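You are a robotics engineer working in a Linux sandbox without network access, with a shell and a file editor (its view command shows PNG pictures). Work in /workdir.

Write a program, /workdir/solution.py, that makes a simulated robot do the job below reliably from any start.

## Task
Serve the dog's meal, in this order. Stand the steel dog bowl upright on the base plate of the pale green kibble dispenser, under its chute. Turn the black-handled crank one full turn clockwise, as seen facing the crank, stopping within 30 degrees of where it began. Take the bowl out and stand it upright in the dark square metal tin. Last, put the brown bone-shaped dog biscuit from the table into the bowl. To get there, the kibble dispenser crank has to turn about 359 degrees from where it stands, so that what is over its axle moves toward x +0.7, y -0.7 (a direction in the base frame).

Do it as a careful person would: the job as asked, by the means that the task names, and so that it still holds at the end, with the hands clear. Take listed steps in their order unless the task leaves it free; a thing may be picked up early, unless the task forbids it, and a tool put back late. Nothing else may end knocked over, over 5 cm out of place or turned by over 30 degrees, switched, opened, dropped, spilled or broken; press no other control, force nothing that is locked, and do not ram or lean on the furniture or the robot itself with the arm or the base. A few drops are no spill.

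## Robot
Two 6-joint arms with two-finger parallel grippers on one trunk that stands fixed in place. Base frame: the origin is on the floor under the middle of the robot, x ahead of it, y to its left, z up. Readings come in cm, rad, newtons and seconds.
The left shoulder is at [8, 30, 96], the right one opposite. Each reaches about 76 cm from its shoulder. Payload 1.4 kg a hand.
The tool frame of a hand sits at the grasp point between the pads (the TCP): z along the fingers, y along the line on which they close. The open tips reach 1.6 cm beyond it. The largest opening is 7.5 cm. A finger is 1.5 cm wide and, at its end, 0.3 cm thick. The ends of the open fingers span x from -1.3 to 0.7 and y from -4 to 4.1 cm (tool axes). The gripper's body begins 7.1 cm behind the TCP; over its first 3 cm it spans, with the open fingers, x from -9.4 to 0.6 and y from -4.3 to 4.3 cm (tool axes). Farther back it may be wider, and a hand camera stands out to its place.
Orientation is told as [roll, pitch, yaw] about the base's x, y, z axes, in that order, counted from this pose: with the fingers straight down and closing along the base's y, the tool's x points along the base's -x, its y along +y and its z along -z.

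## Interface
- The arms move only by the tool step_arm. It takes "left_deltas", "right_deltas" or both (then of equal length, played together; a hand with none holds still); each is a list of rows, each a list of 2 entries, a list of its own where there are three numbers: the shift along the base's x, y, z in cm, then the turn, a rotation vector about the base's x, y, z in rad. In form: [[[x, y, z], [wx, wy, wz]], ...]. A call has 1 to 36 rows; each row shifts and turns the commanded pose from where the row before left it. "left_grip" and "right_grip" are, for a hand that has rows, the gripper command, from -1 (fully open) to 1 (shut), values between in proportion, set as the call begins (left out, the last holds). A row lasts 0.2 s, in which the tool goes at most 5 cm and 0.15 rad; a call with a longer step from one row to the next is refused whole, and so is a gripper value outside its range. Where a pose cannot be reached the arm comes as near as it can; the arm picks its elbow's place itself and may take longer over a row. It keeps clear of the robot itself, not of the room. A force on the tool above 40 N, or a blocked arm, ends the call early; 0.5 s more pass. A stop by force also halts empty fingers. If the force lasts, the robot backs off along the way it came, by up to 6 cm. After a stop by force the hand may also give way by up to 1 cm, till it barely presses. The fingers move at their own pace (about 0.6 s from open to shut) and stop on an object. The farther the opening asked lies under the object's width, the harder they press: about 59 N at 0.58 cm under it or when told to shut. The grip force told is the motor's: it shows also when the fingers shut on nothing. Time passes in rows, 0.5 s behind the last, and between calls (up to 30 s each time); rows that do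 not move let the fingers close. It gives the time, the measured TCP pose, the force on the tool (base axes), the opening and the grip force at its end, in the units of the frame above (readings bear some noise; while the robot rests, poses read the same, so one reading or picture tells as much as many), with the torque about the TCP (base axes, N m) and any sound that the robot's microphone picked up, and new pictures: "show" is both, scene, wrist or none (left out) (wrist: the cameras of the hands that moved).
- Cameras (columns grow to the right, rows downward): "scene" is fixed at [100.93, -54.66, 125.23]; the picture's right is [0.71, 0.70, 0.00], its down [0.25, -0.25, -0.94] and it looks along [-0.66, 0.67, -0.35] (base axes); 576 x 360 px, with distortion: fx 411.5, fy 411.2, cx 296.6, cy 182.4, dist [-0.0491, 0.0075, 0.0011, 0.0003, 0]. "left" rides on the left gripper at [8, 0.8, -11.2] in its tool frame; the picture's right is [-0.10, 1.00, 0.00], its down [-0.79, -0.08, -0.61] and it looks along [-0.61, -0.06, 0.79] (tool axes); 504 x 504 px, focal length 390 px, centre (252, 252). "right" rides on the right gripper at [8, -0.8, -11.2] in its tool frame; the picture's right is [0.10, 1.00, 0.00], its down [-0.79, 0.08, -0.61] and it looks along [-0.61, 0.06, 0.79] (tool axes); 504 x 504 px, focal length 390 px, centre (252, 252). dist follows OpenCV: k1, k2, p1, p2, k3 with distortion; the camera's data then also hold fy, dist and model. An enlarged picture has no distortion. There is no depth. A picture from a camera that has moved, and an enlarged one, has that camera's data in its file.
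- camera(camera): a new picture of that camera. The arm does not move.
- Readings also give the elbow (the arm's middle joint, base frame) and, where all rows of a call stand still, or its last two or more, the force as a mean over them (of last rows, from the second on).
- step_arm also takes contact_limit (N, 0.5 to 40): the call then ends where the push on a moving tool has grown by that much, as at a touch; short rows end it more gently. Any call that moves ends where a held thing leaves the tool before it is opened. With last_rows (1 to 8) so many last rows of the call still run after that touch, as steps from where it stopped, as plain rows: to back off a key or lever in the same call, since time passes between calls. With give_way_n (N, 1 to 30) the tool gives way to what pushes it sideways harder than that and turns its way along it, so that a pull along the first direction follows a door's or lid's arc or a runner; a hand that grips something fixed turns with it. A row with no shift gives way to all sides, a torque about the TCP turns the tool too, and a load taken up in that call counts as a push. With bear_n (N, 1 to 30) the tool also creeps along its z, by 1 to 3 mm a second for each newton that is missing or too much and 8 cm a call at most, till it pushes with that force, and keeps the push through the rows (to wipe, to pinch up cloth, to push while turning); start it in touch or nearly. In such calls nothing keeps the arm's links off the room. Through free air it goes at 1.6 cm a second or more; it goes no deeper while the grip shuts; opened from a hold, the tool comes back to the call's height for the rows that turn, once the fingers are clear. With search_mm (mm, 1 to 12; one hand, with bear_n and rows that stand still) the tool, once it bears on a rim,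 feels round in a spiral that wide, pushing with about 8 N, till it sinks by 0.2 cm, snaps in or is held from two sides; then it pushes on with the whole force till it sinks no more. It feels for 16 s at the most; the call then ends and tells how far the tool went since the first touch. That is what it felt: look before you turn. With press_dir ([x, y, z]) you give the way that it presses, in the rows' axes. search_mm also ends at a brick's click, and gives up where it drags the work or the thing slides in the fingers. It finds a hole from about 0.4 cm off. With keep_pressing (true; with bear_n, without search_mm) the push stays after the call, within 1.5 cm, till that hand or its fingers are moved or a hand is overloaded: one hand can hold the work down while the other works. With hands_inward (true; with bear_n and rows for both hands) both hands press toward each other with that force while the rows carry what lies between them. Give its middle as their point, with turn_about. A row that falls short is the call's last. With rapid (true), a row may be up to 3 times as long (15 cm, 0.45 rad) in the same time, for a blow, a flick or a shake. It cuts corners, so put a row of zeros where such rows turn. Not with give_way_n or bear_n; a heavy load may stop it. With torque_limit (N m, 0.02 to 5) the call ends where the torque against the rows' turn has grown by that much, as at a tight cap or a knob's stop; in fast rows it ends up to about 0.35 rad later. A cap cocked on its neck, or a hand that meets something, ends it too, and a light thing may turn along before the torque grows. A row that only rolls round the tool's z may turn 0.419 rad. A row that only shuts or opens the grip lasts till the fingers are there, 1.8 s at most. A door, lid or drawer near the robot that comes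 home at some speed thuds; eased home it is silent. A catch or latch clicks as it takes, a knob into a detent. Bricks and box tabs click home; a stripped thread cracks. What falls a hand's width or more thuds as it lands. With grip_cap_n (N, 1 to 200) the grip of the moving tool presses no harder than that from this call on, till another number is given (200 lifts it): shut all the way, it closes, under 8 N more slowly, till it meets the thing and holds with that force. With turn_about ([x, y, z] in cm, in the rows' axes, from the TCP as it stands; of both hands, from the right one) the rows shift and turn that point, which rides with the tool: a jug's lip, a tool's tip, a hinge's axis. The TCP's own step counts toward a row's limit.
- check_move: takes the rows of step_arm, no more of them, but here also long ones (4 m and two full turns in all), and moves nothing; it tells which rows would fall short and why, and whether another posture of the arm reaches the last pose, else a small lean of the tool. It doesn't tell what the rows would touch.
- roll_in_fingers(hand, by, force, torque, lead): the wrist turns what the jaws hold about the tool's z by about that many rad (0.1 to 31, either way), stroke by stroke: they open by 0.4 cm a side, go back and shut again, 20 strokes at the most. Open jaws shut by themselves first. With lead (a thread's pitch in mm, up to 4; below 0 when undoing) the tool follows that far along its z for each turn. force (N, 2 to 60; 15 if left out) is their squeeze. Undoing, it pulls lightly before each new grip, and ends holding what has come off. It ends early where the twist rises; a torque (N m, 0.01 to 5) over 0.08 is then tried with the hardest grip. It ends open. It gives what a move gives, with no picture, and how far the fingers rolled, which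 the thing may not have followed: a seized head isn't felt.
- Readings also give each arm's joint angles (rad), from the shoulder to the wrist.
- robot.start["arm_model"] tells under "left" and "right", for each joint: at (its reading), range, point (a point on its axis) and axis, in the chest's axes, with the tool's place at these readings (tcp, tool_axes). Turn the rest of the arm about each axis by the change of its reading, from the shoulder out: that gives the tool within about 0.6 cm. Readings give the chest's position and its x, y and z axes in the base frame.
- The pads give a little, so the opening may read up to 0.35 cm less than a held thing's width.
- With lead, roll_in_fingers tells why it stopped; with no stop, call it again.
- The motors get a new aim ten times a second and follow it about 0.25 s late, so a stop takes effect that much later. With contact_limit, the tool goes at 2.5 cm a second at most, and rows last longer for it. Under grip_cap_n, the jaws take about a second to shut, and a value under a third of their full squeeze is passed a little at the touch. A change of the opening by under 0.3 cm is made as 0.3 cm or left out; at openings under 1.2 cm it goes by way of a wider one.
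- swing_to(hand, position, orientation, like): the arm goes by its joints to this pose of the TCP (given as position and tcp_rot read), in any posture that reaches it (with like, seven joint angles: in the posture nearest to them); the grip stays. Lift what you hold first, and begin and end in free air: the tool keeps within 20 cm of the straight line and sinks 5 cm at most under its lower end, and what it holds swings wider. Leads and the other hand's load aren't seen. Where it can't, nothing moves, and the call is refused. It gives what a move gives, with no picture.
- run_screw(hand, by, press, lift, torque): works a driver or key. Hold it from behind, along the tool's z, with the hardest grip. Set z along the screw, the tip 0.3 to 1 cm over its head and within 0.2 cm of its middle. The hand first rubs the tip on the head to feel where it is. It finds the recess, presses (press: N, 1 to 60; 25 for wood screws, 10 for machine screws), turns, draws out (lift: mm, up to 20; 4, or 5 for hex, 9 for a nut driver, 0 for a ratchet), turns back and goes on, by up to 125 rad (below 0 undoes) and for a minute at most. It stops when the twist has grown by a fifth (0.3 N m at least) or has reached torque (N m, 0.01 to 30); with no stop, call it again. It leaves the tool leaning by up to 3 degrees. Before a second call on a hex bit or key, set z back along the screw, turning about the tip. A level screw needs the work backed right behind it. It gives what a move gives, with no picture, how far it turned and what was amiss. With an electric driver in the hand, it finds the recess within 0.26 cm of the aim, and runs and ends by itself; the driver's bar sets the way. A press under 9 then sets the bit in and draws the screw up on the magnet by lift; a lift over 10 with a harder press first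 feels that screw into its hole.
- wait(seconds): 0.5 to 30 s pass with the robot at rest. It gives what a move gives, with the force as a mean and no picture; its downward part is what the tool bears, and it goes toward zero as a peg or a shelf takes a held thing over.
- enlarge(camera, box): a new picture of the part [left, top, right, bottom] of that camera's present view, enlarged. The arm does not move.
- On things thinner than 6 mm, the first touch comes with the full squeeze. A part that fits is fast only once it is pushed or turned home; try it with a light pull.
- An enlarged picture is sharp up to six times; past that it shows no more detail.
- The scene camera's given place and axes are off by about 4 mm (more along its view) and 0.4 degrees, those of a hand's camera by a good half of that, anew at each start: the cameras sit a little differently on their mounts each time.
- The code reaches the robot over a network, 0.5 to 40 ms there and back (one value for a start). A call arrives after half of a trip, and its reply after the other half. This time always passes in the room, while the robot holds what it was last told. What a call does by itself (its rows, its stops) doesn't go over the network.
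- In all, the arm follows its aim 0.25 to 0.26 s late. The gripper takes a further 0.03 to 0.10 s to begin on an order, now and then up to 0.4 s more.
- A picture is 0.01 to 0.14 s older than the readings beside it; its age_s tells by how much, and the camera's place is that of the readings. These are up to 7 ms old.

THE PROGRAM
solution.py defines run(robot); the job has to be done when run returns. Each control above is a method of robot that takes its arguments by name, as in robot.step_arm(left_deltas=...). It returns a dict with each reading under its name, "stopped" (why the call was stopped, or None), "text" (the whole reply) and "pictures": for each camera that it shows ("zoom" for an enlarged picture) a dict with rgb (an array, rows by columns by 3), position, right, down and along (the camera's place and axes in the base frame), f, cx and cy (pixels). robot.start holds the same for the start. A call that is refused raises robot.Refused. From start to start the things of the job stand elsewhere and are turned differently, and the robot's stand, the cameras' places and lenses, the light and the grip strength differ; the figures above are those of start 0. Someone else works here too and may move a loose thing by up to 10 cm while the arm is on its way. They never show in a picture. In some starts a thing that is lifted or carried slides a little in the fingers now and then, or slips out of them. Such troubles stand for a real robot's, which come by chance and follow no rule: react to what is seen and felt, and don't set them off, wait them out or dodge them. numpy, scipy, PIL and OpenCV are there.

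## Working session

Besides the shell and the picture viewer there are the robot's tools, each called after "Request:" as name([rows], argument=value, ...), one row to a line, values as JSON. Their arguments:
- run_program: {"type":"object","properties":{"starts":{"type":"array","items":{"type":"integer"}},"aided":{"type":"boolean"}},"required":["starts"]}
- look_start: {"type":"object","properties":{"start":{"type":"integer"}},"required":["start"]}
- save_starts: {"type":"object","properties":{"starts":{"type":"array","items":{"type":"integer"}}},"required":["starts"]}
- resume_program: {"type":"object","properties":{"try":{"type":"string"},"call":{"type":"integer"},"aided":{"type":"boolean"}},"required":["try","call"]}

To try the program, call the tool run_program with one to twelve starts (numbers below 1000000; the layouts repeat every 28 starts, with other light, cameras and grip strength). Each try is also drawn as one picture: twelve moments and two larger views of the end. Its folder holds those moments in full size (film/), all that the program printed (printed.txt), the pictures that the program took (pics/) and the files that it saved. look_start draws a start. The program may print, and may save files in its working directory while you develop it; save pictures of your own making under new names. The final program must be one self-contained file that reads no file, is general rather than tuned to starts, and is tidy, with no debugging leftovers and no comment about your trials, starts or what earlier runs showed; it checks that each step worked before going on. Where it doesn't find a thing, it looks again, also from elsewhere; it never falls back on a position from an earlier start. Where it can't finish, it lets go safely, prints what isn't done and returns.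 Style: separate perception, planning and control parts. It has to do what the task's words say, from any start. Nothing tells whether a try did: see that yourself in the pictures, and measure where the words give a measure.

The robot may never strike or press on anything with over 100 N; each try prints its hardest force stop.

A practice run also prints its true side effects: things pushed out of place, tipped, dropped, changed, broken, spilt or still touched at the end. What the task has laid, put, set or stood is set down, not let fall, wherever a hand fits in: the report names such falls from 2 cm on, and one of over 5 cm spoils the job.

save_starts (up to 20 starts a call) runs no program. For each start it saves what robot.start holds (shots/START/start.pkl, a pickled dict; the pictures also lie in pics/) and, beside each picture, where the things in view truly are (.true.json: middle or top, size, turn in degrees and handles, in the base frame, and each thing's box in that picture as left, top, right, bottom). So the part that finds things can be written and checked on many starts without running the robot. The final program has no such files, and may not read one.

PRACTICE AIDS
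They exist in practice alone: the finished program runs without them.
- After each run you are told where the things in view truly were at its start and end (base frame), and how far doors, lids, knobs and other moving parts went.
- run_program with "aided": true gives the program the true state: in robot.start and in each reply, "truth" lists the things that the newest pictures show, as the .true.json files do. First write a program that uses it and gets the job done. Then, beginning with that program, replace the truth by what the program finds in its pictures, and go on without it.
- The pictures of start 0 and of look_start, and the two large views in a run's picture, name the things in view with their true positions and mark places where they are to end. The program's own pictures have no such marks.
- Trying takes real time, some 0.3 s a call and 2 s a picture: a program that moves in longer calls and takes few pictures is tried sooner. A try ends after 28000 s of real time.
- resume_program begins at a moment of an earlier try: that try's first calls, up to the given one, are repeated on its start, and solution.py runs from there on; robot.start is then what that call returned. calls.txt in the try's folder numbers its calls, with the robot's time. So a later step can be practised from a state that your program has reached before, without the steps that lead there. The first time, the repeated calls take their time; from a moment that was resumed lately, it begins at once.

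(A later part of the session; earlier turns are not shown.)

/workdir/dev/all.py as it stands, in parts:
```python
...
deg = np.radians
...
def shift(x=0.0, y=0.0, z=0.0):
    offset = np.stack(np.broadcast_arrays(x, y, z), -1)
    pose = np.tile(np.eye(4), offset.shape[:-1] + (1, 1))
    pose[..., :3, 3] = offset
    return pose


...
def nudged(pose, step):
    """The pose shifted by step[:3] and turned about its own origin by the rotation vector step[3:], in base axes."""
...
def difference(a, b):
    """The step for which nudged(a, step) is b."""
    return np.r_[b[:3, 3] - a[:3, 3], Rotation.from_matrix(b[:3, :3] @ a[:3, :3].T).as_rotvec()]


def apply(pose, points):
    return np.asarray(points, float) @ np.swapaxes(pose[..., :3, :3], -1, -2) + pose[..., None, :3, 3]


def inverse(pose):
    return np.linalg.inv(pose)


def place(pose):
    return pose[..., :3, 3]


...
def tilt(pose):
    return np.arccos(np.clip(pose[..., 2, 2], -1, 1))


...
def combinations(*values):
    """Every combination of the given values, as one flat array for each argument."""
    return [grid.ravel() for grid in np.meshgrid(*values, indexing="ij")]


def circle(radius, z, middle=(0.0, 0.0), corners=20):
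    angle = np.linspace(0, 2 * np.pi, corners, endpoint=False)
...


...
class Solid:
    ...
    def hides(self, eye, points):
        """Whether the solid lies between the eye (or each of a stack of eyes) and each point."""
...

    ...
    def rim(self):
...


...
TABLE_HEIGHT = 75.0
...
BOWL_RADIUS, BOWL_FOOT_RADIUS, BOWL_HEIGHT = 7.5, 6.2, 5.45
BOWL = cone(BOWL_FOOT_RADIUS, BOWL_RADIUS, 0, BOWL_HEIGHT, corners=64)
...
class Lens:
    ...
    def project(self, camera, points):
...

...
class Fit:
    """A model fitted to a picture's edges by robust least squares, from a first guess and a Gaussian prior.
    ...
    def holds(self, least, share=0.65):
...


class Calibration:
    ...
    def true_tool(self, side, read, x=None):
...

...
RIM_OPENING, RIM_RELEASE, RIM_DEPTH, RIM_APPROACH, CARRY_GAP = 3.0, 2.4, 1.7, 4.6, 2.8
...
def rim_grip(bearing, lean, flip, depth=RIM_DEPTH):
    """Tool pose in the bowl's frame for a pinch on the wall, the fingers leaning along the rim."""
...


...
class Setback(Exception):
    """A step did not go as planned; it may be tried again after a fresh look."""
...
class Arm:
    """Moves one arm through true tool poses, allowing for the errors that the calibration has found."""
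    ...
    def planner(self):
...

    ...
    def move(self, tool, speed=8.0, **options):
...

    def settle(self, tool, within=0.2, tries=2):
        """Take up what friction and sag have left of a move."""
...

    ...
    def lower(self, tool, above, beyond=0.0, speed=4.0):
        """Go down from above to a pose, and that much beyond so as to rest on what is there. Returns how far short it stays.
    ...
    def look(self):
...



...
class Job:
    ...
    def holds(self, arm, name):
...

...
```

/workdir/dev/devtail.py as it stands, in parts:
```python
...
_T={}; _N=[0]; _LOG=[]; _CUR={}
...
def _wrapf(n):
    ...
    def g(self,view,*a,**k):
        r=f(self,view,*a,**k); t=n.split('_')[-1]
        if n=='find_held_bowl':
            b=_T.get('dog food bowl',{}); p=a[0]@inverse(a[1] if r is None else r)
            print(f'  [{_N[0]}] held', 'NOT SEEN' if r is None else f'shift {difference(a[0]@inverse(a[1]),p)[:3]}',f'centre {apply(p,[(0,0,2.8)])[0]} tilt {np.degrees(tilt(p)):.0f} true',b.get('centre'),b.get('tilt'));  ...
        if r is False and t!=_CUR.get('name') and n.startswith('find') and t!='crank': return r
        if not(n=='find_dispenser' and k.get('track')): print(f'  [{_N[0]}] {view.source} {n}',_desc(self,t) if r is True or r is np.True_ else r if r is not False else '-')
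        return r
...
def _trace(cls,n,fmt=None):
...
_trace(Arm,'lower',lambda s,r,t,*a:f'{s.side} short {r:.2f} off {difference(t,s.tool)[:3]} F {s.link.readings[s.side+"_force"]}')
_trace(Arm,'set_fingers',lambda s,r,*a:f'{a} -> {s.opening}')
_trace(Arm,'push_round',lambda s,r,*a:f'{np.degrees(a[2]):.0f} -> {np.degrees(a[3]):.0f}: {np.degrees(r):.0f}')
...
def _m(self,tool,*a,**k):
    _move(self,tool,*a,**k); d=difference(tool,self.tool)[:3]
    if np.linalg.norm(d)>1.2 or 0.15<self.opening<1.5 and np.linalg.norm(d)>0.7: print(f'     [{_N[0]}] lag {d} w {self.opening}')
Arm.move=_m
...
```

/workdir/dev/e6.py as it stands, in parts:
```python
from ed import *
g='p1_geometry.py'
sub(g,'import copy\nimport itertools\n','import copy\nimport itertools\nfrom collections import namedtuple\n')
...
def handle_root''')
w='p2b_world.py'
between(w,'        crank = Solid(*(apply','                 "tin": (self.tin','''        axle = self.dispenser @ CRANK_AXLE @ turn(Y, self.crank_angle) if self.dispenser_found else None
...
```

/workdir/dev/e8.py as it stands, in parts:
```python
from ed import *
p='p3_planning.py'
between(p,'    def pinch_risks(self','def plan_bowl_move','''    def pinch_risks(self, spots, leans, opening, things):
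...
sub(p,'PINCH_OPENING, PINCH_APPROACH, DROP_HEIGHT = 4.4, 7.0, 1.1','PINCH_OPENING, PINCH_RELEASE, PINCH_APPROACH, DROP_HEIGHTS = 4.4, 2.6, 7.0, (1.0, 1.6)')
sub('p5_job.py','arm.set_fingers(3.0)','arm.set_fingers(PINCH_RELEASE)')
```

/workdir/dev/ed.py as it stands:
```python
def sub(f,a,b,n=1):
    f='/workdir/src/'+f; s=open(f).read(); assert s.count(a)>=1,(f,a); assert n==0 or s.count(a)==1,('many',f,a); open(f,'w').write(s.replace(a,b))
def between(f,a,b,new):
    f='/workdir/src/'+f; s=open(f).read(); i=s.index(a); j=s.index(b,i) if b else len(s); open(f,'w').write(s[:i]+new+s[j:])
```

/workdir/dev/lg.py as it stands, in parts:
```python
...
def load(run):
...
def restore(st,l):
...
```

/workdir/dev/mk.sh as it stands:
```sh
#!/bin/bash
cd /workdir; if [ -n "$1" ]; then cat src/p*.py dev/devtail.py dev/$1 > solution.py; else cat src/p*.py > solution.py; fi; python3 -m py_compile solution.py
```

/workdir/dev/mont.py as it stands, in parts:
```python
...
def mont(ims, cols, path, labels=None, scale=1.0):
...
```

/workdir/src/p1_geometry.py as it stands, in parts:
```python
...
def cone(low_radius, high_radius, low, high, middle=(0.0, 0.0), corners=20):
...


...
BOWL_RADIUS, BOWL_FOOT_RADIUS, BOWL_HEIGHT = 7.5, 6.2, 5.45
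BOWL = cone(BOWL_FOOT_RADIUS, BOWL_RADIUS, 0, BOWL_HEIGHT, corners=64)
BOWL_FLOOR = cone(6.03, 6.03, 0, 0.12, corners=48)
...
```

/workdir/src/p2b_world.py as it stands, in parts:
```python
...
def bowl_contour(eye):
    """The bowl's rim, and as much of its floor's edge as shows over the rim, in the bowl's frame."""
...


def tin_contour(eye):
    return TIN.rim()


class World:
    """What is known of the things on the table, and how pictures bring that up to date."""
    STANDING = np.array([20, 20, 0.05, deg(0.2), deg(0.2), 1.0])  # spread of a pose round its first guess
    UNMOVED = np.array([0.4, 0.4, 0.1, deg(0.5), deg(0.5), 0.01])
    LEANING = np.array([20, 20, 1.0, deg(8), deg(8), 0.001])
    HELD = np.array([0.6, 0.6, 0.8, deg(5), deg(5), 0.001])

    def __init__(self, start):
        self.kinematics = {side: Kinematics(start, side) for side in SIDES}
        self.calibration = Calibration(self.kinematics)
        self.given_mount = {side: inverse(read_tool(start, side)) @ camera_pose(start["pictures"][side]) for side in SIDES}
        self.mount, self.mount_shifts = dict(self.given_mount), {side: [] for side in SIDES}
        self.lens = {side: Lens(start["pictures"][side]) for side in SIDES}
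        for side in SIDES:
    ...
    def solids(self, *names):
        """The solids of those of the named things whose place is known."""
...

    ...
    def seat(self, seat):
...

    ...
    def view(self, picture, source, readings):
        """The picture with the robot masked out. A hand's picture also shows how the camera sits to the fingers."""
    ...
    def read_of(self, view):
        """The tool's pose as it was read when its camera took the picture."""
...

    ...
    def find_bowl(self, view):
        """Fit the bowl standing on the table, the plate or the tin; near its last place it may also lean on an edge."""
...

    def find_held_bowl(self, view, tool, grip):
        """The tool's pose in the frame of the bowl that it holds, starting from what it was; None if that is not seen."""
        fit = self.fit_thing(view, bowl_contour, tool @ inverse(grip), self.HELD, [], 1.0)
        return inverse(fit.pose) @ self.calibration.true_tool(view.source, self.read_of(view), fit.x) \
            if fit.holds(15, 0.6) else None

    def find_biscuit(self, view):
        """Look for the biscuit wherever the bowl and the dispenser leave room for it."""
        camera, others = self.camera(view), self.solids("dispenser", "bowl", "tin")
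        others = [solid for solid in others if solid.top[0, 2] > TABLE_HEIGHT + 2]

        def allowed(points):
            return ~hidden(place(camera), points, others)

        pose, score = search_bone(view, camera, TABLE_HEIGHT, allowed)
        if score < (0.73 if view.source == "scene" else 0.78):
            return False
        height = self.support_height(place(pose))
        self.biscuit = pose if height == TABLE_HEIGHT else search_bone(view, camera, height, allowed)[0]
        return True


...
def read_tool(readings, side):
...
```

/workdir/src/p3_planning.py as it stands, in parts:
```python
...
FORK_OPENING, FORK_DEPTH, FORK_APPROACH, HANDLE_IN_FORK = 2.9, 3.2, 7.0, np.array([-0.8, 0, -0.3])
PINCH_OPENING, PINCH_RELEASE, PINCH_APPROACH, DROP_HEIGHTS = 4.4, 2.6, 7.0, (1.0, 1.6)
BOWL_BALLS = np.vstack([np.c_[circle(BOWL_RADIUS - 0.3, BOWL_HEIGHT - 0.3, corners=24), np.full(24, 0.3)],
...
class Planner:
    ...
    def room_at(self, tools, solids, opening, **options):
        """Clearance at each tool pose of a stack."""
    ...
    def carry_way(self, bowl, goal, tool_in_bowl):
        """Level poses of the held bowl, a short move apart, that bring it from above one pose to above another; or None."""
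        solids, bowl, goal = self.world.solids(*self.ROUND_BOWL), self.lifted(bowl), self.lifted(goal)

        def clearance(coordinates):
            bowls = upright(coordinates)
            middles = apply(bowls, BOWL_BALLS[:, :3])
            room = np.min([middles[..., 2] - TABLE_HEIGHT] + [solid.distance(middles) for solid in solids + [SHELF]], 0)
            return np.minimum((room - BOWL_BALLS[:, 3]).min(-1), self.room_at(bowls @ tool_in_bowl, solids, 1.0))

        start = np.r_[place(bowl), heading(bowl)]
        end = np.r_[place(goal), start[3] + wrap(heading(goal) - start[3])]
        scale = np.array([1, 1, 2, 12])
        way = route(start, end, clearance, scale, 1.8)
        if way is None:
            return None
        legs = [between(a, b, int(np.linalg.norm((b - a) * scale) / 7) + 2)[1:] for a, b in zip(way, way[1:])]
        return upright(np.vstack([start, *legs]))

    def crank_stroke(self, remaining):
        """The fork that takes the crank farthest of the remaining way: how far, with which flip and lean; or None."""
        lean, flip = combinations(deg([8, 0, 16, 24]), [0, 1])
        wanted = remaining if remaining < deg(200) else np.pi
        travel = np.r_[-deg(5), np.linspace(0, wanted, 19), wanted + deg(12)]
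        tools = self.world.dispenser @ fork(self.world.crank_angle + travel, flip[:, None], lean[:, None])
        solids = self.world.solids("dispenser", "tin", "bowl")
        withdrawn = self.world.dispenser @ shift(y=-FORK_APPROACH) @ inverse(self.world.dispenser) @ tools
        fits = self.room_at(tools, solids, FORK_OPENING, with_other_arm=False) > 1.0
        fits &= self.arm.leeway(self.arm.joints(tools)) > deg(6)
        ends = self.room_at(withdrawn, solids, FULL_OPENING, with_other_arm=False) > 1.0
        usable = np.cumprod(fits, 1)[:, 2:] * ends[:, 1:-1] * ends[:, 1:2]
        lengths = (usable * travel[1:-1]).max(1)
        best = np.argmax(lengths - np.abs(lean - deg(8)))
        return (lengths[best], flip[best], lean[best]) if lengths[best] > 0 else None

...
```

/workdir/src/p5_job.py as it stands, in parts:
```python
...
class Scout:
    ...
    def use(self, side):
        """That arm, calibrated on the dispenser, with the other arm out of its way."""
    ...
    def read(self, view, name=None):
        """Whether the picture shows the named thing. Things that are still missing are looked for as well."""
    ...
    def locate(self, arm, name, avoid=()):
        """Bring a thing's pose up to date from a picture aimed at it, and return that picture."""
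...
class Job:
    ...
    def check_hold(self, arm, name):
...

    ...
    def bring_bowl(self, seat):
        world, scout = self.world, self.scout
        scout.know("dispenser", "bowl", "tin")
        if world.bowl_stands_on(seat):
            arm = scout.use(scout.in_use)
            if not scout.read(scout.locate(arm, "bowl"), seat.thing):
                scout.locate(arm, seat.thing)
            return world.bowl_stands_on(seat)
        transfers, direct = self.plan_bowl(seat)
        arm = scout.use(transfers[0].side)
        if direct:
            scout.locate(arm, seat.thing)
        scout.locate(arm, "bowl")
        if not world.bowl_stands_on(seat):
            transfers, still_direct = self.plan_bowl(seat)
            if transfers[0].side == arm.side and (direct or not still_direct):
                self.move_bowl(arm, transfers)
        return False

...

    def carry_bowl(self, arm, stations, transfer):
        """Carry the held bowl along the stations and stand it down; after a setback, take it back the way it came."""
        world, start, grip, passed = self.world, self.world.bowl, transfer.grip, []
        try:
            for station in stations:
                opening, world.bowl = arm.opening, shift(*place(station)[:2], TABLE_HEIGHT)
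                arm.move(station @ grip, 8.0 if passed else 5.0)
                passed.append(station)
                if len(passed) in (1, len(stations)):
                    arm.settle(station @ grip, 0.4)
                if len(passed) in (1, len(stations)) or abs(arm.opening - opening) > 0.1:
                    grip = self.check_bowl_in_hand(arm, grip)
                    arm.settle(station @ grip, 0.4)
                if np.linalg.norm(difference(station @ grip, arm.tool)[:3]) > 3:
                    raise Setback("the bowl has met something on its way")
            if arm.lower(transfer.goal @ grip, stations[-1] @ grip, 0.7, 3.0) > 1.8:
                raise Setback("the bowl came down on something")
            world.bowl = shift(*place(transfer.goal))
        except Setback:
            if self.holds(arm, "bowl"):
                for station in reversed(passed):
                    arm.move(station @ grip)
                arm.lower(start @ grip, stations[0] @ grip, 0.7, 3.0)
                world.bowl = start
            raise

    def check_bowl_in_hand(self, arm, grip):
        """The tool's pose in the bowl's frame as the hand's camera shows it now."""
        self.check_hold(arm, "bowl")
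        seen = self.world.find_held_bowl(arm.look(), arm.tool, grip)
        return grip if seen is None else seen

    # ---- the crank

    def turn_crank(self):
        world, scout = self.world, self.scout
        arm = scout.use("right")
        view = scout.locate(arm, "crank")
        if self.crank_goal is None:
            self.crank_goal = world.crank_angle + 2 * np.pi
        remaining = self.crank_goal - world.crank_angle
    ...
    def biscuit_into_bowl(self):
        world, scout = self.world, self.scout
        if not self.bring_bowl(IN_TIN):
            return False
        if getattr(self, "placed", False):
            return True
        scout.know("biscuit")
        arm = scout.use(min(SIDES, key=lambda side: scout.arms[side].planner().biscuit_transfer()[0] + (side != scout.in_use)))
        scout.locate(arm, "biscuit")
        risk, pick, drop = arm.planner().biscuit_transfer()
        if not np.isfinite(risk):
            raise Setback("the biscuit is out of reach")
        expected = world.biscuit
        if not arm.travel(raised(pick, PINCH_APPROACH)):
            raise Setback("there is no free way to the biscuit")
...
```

View /workdir/dev/a.png

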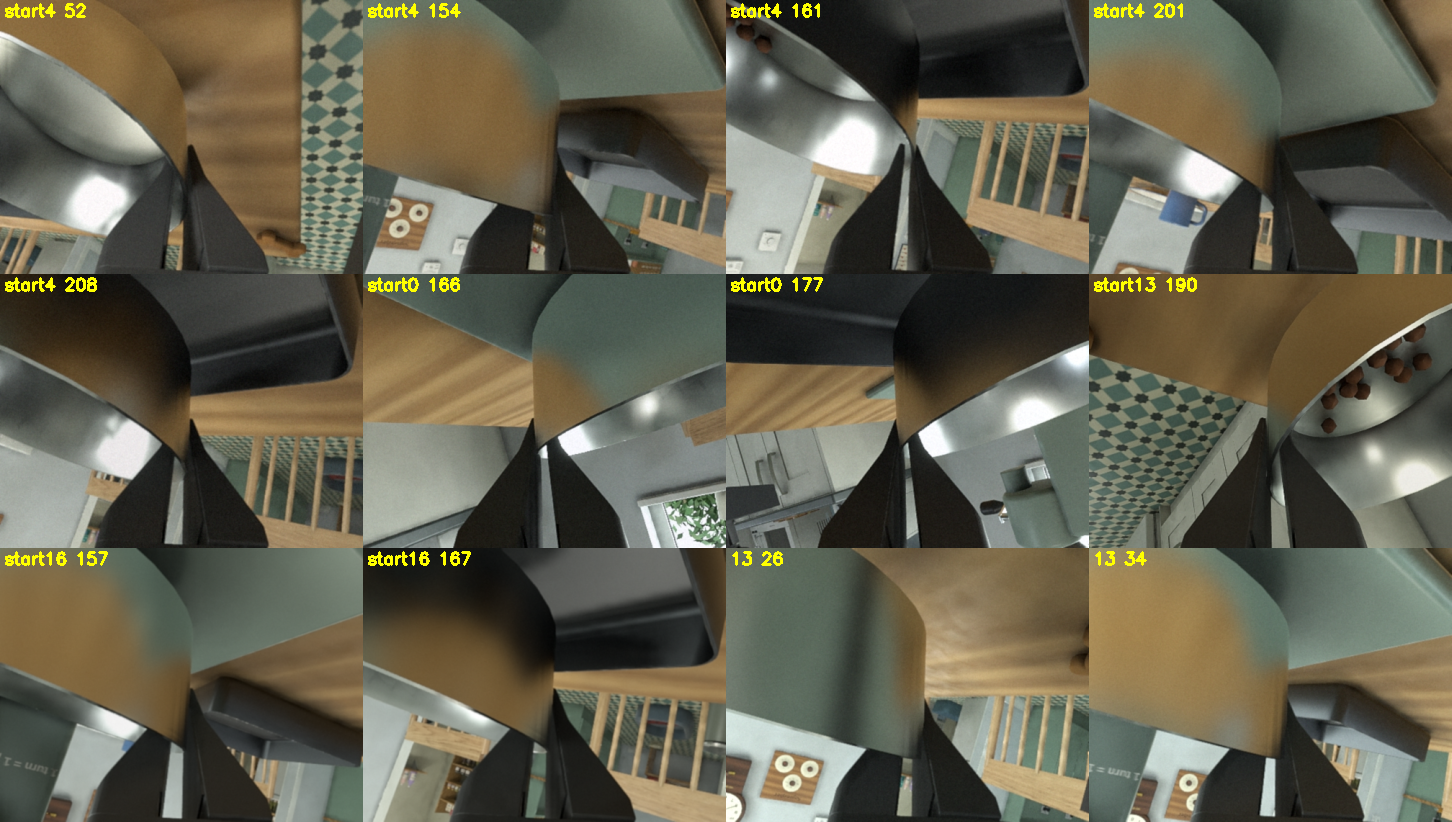

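```bash
cd /workdir/dev; cat > e9.py <<'E'
from ed import *
w='p2b_world.py'
between(w,'    def find_held_bowl(self','    def find_biscuit','''    def find_held_bowl(self, view, taken, last):
        """The tool's pose in the frame of the bowl that it holds, from how it took it and last had it; None if not seen."""
        def scene(x):
            return self.mount[view.source], nudged(np.eye(4), x) @ inverse(taken)

        def fitted(guess):
            return Fit(view, scene, lambda camera, pose: held_bowl_contour(place(inverse(pose) @ camera)),
                       guess, np.zeros(6), np.diag(self.HELD ** 2), (9, 7, 5, 4, 3, 3))

        fits = [fitted(difference(np.eye(4), inverse(last) @ taken))]
        if not fits[0].holds(30, 0.8):
            fits += [fitted(np.r_[-slide * taken[Z, :3], 0, swing, 0])
                     for slide, swing in zip(*combinations([-0.5, 0.3, 1.1, 1.9], deg([-14, -7, 0, 7, 14])))]
        best = max(fits, key=lambda fit: fit.matched - 0.5 * (fit.seen - fit.matched) - 0.5 * fit.surprise)
        self._best = best
        return inverse(best.pose) if best.holds(20, 0.6) else None

''')
sub(w,'HELD = np.array([0.6, 0.6, 0.8, deg(5), deg(5), 0.001])','HELD = np.array([1.0, 0.2, 1.0, deg(4), deg(7), deg(4)])  # in the tool frame')
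sub(w,'''def tin_contour(eye):''','''def held_bowl_contour(eye):
    """The same with the bowl's outline, for an eye that is close to it and may lie below its rim."""
    inner, outline = bowl_contour(eye), BOWL.outline(eye)
    return np.concatenate([inner if eye[Z] > BOWL_HEIGHT else inner[~BOWL.hides(eye, inner[:, 0])],
                           outline[outline[:, 0, Z] < BOWL_HEIGHT - 0.1]])


def tin_contour(eye):''')
E
python3 e9.py; cat > t15.py <<'E'
from lg import *
import glob,re,time
def cases(pat):
    for d in sorted(glob.glob(f'/workdir/runs/{pat}*')):
        L,st=pickle.load(open(d+'/log.pkl','rb')); prev=None
        for l in L:
            if l['source']=='scene': continue
            wd=l['readings'][l['source']+'_width']
            if 2.8<wd<3.2: prev=l
            if wd<1.5 and prev is not None: yield d.split('/')[-1],st,prev,l
def nominal(st,prev):
    w,v=restore(st,prev); tool=w.calibration.true_tool(v.source,read_tool(prev['readings'],v.source)); g=inverse(shift(*place(w.bowl)))@tool
    lean,flip,b=combinations(deg(np.arange(-60,1,5)),[-1,1],deg(np.arange(0,360,1))); A=rim_grip(b,lean,flip,RIM_DEPTH-RIM_APPROACH)
    i=np.argmin(np.abs(A[:,:3,:3]-g[:3,:3]).sum((1,2))); return rim_grip(b[i],lean[i],flip[i]),np.degrees(lean[i])
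if __name__=='__main__':
  ims=[];names=[]; last=None; pp=None
  for name,st,prev,l in cases(sys.argv[1]):
    g,lean=nominal(st,prev); w,v=restore(st,l); t=time.time()
    if prev is not pp: last=g
    pp=prev; r=w.find_held_bowl(v,g,last); f=w._best; last=last if r is None else r
    tool=w.calibration.true_tool(v.source,read_tool(l['readings'],v.source)); p=tool@f.pose; b=l['truth']['dog food bowl']
    print(name,l['n'],f'lean {lean:.0f}','OK ' if r is not None else 'NO ',f.matched,f.seen,f'{f.surprise:.0f}',f.x[:3].round(1),np.degrees(f.x[3:]).round(),'err',(apply(p,[(0,0,2.8)])[0]-b['centre']).round(1),f"tilt {np.degrees(tilt(p)):.0f} true {b.get('tilt')} {time.time()-t:.1f}s")
    im=v.rgb.copy()
    for q in v.project(f.camera,apply(f.pose,held_bowl_contour(place(inverse(f.pose)@f.camera))[:,0])): cv2.circle(im,(int(q[0]),int(q[1])),2,(255,0,0),-1)
    ims.append(im[:380]); names.append(f"{name[9:]} {l['n']}")
  mont(ims[:20],5,'a.png',names,0.6)
E
python3 t15.py 015
```

```text
015_start0 46 lean -40 OK  23 29 1 [-0.2 -0.2 -0.2] [-1. -0.  0.] err [0.2 0.5 0.3] tilt 1 true 0 0.3s
015_start0 51 lean -40 OK  27 29 1 [-0.4 -0.1 -0. ] [-0. -3.  0.] err [ 0.4  0.2 -0. ] tilt 3 true 3 0.3s
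015_start0 166 lean -50 OK  27 34 3 [ 0.4 -0.1  1.5] [ 1. -4.  1.] err [0.2 0.1 0.3] tilt 3 true 3 0.3s
015_start0 177 lean -50 OK  24 34 4 [ 0.4 -0.1  1.6] [ 2. -6. -1.] err [0.4 0.5 0. ] tilt 6 true 7 0.3s
015_start13 26 lean -50 NO  16 18 1 [-0.2  0.1  0. ] [-1.  1.  1.] err [ 1.   0.1 -0.1] tilt 2 true 0 0.4s
015_start13 34 lean -50 NO  16 28 1 [-0.2  0.1 -0.6] [ 2. -3.  1.] err [ 1.  -0.8  0.5] tilt 3 true 1 0.3s
015_start13 148 lean -55 NO  13 16 0 [ 0.1  0.1 -0.3] [0. 1. 2.] err [ 0.8 -1.4  0.4] tilt 3 true 3 0.3s
015_start13 156 lean -55 NO  16 16 1 [-0.2  0.1  0.2] [-1. -2.  2.] err [ 0.7 -0.1  0.2] tilt 3 true 1 0.2s
015_start13 190 lean -20 OK  36 44 0 [-0.1 -0.1  0. ] [-0. -0.  1.] err [ 0.5 -0.4 -0. ] tilt 1 true 0 0.0s
015_start13 197 lean -20 OK  42 43 0 [-0.1 -0.1  0.1] [-0. -0.  1.] err [ 0.6 -0.3 -0. ] tilt 0 true 0 0.0s
015_start16 38 lean -20 OK  31 44 0 [-0.1  0.1 -0. ] [-0. -2. -0.] err [ 0.2 -0.3 -0. ] tilt 2 true 1 0.4s
015_start16 46 lean -20 OK  39 44 0 [-0.2  0.1 -0. ] [-0. -2. -1.] err [ 0.4 -0.4 -0.2] tilt 1 true 1 0.0s
015_start16 157 lean -45 OK  25 35 4 [-0.1 -0.   1.3] [-5.  5.  2.] err [ 0.8 -0.4 -1. ] tilt 8 true 2 0.3s
015_start16 167 lean -45 OK  26 29 1 [-0.2  0.1  0.3] [-2. -1.  1.] err [ 0.6 -0.1  0.4] tilt 3 true 3 0.3s
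015_start4 52 lean -20 OK  34 48 0 [-0.1  0.1  0.1] [ 0. -1. -1.] err [ 0.4  0.1 -0. ] tilt 1 true 1 0.4s
015_start4 58 lean -20 OK  35 49 0 [-0.1  0.1  0.1] [-0. -1. -1.] err [ 0.5 -0.1 -0.2] tilt 1 true 1 0.3s
015_start4 154 lean -50 NO  15 17 1 [-0.1  0.1  0. ] [-1.  1.  1.] err [ 0.3 -0.2 -0.1] tilt 1 true 1 0.3s
015_start4 161 lean -50 OK  24 35 4 [ 1.2 -0.   1.1] [-1. -8.  2.] err [-0.5 -1.   0.8] tilt 8 true 12 0.3s
015_start4 201 lean -40 OK  24 32 1 [-0.2  0.1  0.1] [-2. -1.  1.] err [ 0.4 -0.2  0.2] tilt 3 true 3 0.3s
015_start4 208 lean -40 OK  29 31 1 [-0.2  0.1  0.5] [-2. -5.  1.] err [0.3 0.1 0.2] tilt 5 true 3 0.3s
```

View /workdir/dev/a.png

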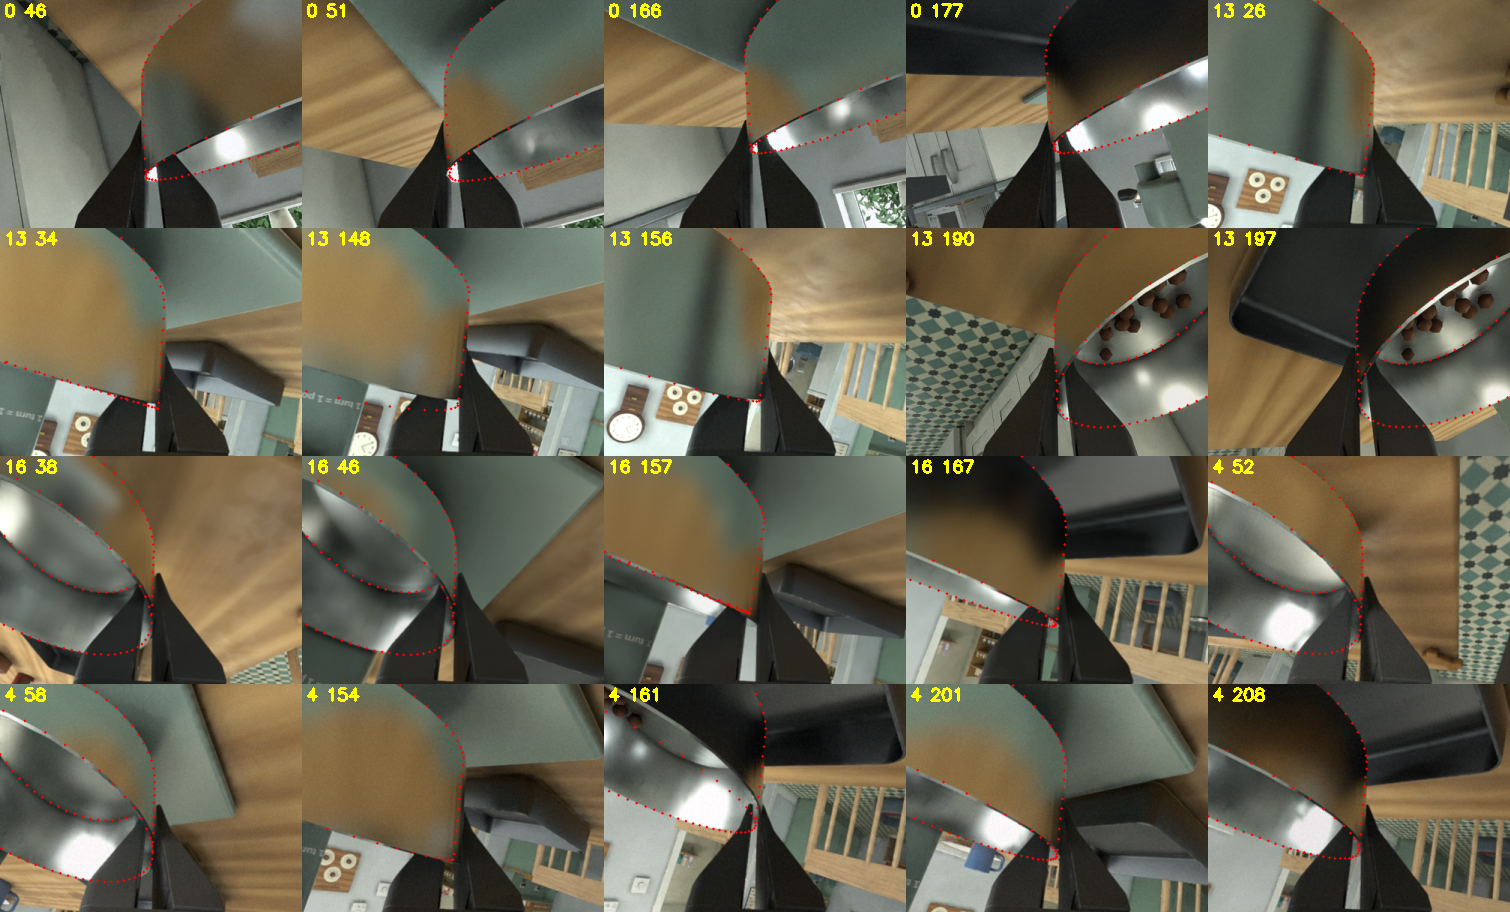

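```bash
cd /workdir/dev; cat > e10.py <<'E'
from ed import *
w='p2b_world.py'
between(w,'def held_bowl_contour(eye):','def tin_contour','''def held_bowl_contour(eye):
    """The same, finer and with the bowl's outline, for an eye that is close to it and may be level with its rim."""
    rim, outline = NEAR_BOWL.rim(), NEAR_BOWL.outline(eye)
    far = rim[:, 0, :2] @ eye[:2] < BOWL_RADIUS ** 2
    parts = [rim[~far], outline[outline[:, 0, Z] < BOWL_HEIGHT - 0.1]]
    if eye[Z] > BOWL_HEIGHT + 0.4:
        parts += [rim[far][::2], bowl_contour(eye)[len(BOWL.top):]]
    return np.concatenate(parts)


''')
sub(w,'[-0.5, 0.3, 1.1, 1.9], deg([-14, -7, 0, 7, 14])','[-0.4, 0.3, 1.0, 1.7, 2.4], deg([-14, -7, 0, 7, 14])')
sub(w,'HELD = np.array([1.0, 0.2, 1.0, deg(4), deg(7), deg(4)])','HELD = np.array([1.2, 0.2, 1.2, deg(4), deg(7), deg(4)])')
sub(w,'if not fits[0].holds(30, 0.8):','if not fits[0].holds(45, 0.8):')
sub('p1_geometry.py','BOWL = cone(BOWL_FOOT_RADIUS, BOWL_RADIUS, 0, BOWL_HEIGHT, corners=64)','BOWL, NEAR_BOWL = (cone(BOWL_FOOT_RADIUS, BOWL_RADIUS, 0, BOWL_HEIGHT, corners=count) for count in (64, 128))')
E
python3 e10.py; python3 t15.py 015
```

```text
015_start0 46 lean -40 OK  39 43 0 [-0.3 -0.1 -0.2] [ 0. -0. -0.] err [0.3 0.3 0.2] tilt 0 true 0 0.5s
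015_start0 51 lean -40 OK  40 44 1 [-0.4 -0.2  0. ] [-0. -3.  0.] err [ 0.4  0.1 -0. ] tilt 3 true 3 0.5s
015_start0 166 lean -50 OK  42 49 3 [ 0.3 -0.2  1.7] [ 0. -4.  1.] err [ 0.2 -0.1  0.3] tilt 3 true 3 0.5s
015_start0 177 lean -50 OK  43 51 4 [ 0.2 -0.2  1.9] [ 2. -6. -1.] err [0.4 0.2 0. ] tilt 6 true 7 0.5s
015_start13 26 lean -50 OK  29 31 1 [-0.3  0.1  0.2] [-1.  1.  1.] err [ 1.   0.2 -0.2] tilt 3 true 0 0.5s
015_start13 34 lean -50 OK  27 31 1 [-0.2  0.1  0. ] [-1.  1.  2.] err [ 1.2 -0.4 -0.1] tilt 3 true 1 0.5s
015_start13 148 lean -55 NO  19 27 0 [ 0.2  0.1 -0.3] [0. 1. 1.] err [ 0.8 -1.4  0.4] tilt 3 true 3 0.5s
015_start13 156 lean -55 OK  30 30 1 [-0.2  0.2  0.5] [-1. -1.  2.] err [0.8 0.1 0.1] tilt 2 true 1 0.5s
015_start13 190 lean -20 OK  51 63 1 [-0.1 -0.2  0.1] [-0. -0.  1.] err [ 0.4 -0.4 -0. ] tilt 1 true 0 0.0s
015_start13 197 lean -20 OK  61 63 1 [-0.1 -0.2  0.1] [-0. -0.  1.] err [ 0.6 -0.3 -0. ] tilt 0 true 0 0.0s
015_start16 38 lean -20 OK  40 64 1 [-0.2  0.1  0. ] [-0. -2. -1.] err [ 0.2 -0.3 -0. ] tilt 1 true 1 0.6s
015_start16 46 lean -20 OK  56 63 0 [-0.2  0.1 -0. ] [-0. -1. -0.] err [ 0.4 -0.4 -0.2] tilt 1 true 1 0.0s
015_start16 157 lean -45 OK  30 42 0 [-0.2  0.1  0.3] [-1. -1.  1.] err [ 0.1 -0.5 -0. ] tilt 2 true 2 0.6s
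015_start16 167 lean -45 OK  41 43 1 [-0.3  0.1  0.3] [-2. -1.  2.] err [ 0.6 -0.1  0.4] tilt 3 true 3 0.7s
015_start4 52 lean -20 OK  49 69 1 [-0.1  0.1  0.1] [ 0. -1. -1.] err [ 0.4  0.2 -0. ] tilt 0 true 1 0.7s
015_start4 58 lean -20 OK  56 68 1 [-0.1  0.2  0.1] [ 0. -1. -1.] err [ 0.5 -0.  -0.2] tilt 1 true 1 0.6s
015_start4 154 lean -50 OK  28 32 1 [-0.2  0.1  0.1] [-1.  1.  1.] err [ 0.3 -0.2 -0.2] tilt 2 true 1 0.5s
015_start4 161 lean -50 OK  56 71 9 [0.8 0.1 2.5] [ -1. -13.   2.] err [0.6 0.2 0.2] tilt 13 true 12 0.6s
015_start4 201 lean -40 OK  39 48 1 [-0.3  0.1  0.2] [-1. -1.  1.] err [ 0.4 -0.2  0.2] tilt 3 true 3 0.6s
015_start4 208 lean -40 OK  47 50 1 [-0.2  0.1  0.5] [-1. -5.  1.] err [0.4 0.2 0.2] tilt 5 true 3 0.0s
```

View /workdir/dev/a.png

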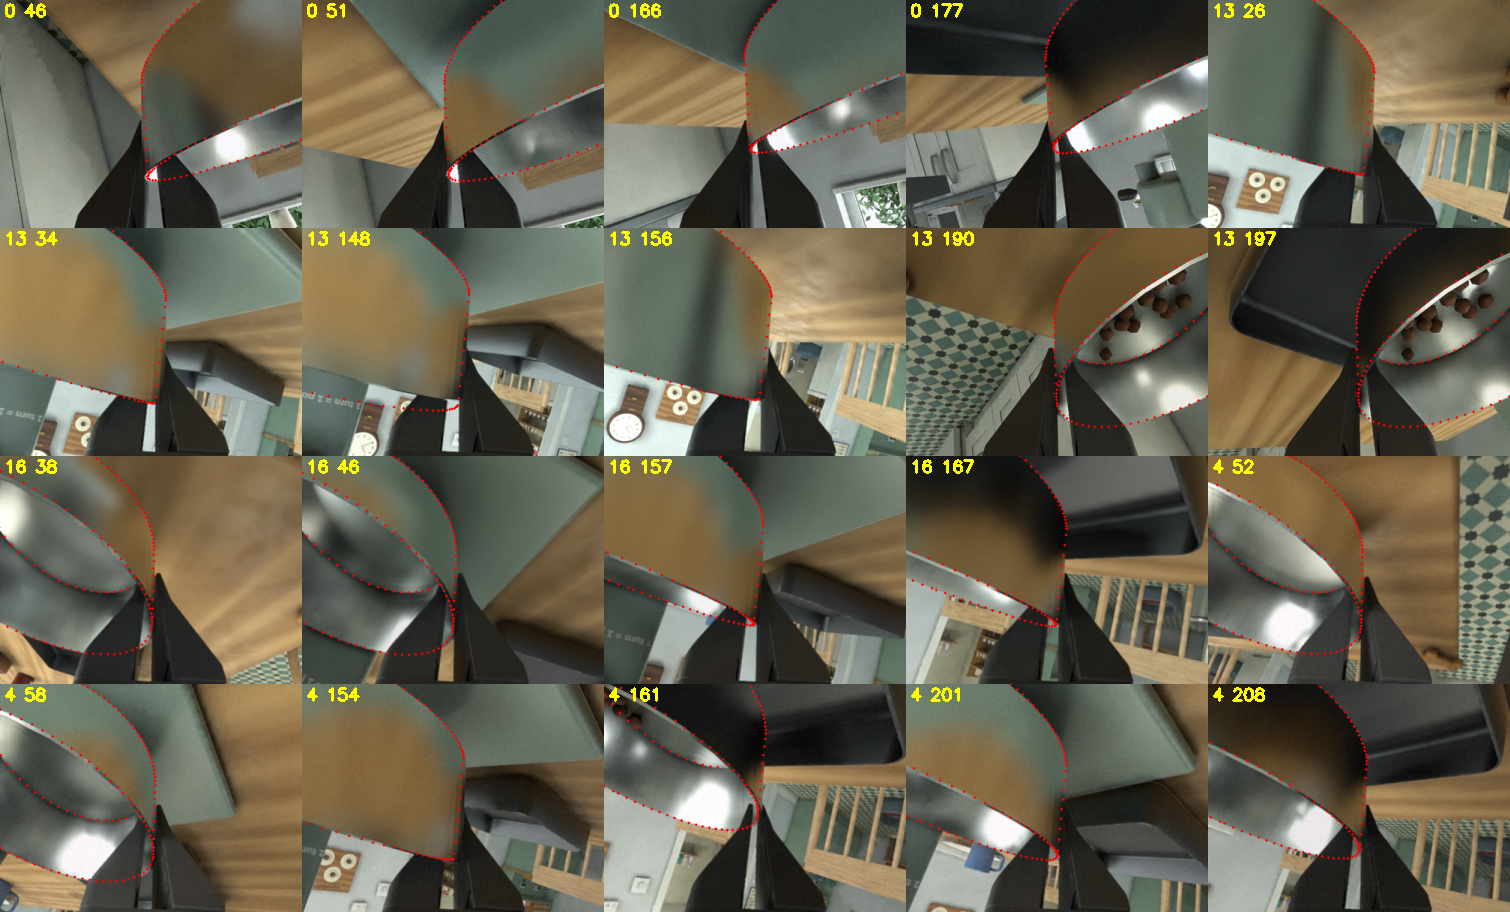

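```bash
cd /workdir/dev; cat > e11.py <<'E'
from ed import *
p='p3_planning.py'
sub(p,'PINCH_OPENING, PINCH_RELEASE, PINCH_APPROACH, DROP_HEIGHTS = 4.4, 2.6,','PINCH_OPENING, PINCH_RELEASE, PINCH_APPROACH, DROP_HEIGHTS = 4.8, 3.5,')
sub(p,'scale) / 7) + 2)[1:]','scale) / 5.5) + 2)[1:]')
sub(p,'''    def crank_stroke(self''','''    def levelling_grip(self, seen, taken, bowls):
        """The grip to reckon with after the bowl has slid: level as far as the arm has room to, and else held higher."""
        slant = difference(seen, taken)[3:] * (1, 1, 0)
        grips = np.array([shift(z=BOWL_FOOT_RADIUS * share * np.linalg.norm(slant))
                          @ nudged(np.eye(4), np.r_[0, 0, 0, share * slant]) @ seen for share in (0, 0.5, 1)])
        room = self.room_at(bowls @ grips[:, None], self.world.solids(*self.ROUND_BOWL), 1.0).min(1)
        return grips[np.argmax(np.minimum(room, 0.5) - (0, 0.05, 0.1))]

    def crank_stroke(self''')
j='p5_job.py'
between(j,'    def carry_bowl(self','    # ---- the crank','''    def carry_bowl(self, arm, stations, transfer):
        """Carry the held bowl along the stations and stand it down; after a setback, take it back the way it came."""
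        world, start, seen, passed = self.world, self.world.bowl, transfer.grip, []

        def carry_through(stations, end):
            nonlocal seen
            for i, station in enumerate(stations):
                ahead, world.bowl = np.array([*stations[i:], end]), shift(*place(station)[:2], TABLE_HEIGHT)
                arm.move(station @ arm.planner().levelling_grip(seen, transfer.grip, ahead), 6.0)
                passed.append(station)
                self.check_hold(arm, "bowl")
                seen = world.find_held_bowl(arm.look(), transfer.grip, seen)
                grip = arm.planner().levelling_grip(seen, transfer.grip, ahead)
                arm.settle(station @ grip, 0.3 if i == len(stations) - 1 else 0.7)
                if np.linalg.norm(difference(station @ grip, arm.tool)[:3]) > 2.5:
                    raise Setback("the bowl has met something on its way")
            if arm.lower(end @ grip, stations[-1] @ grip, 0.7, 3.0) > 1.8:
                raise Setback("the bowl came down on something")
            world.bowl = shift(*place(end))

        try:
            carry_through(stations, transfer.goal)
        except Setback:
            if self.holds(arm, "bowl") and passed:
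                carry_through(passed[::-1], start)
            raise

''')
sub(j,'''            if not scout.read(scout.locate(arm, "bowl"), seat.thing):
                scout.locate(arm, seat.thing)
''','''            if not world.find_bowl(scout.locate(arm, seat.thing)):
                scout.locate(arm, "bowl")
''')
sub(j,'''        if getattr(self, "placed", False):
''','''        if getattr(self, "placed", False):
            scout.locate(scout.use(scout.in_use), "bowl")
''')
w='p2b_world.py'
sub(w,'from how it took it and last had it; None if not seen."""','from how it took it and how it last had it."""')
sub(w,'if best.holds(20, 0.6) else None','if best.holds(20, 0.55) else last')
s=open('devtail.py').read()
a=s.index("            b=_T.get('dog food bowl',{}); p=a[0]"); b=s.index("        if r is False and t!=")
s=s[:a]+"""            b=_T.get('dog food bowl',{}); tool=self.calibration.true_tool(view.source,self.read_of(view)); p=tool@inverse(r); f=self._best
            print(f'  [{_N[0]}] held','NOT SEEN' if r is a[1] else '',f'w {_CUR["link"].readings[view.source+"_width"]} slide {r[2,3]-a[0][2,3]:.1f} rot {np.degrees(f.x[3:]).round()} {f.matched}/{f.seen} tilt {np.degrees(tilt(p)):.0f} true',b.get('tilt'),b.get('centre'),'err',(apply(p,[(0,0,2.8)])[0]-b['centre']).round(1) if b else ''); return r
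"""+s[b:]
s=s.replace("""_trace(Arm,'set_fingers',lambda s,r,*a:f'{a} -> {s.opening}')""","""_sf=Arm.set_fingers
def _s(self,o,*a):
    _sf(self,o,*a)
    if o==0: print(f'[{_N[0]}] shut -> {self.opening}')
Arm.set_fingers=_s""")
s=s.replace("if np.linalg.norm(d)>1.2 or 0.15<self.opening<1.5 and np.linalg.norm(d)>0.7:","if np.linalg.norm(d)>2.3:")
open('devtail.py','w').write(s)
E
python3 e11.py; ./mk.sh none.py
```

```text
(no output)
```

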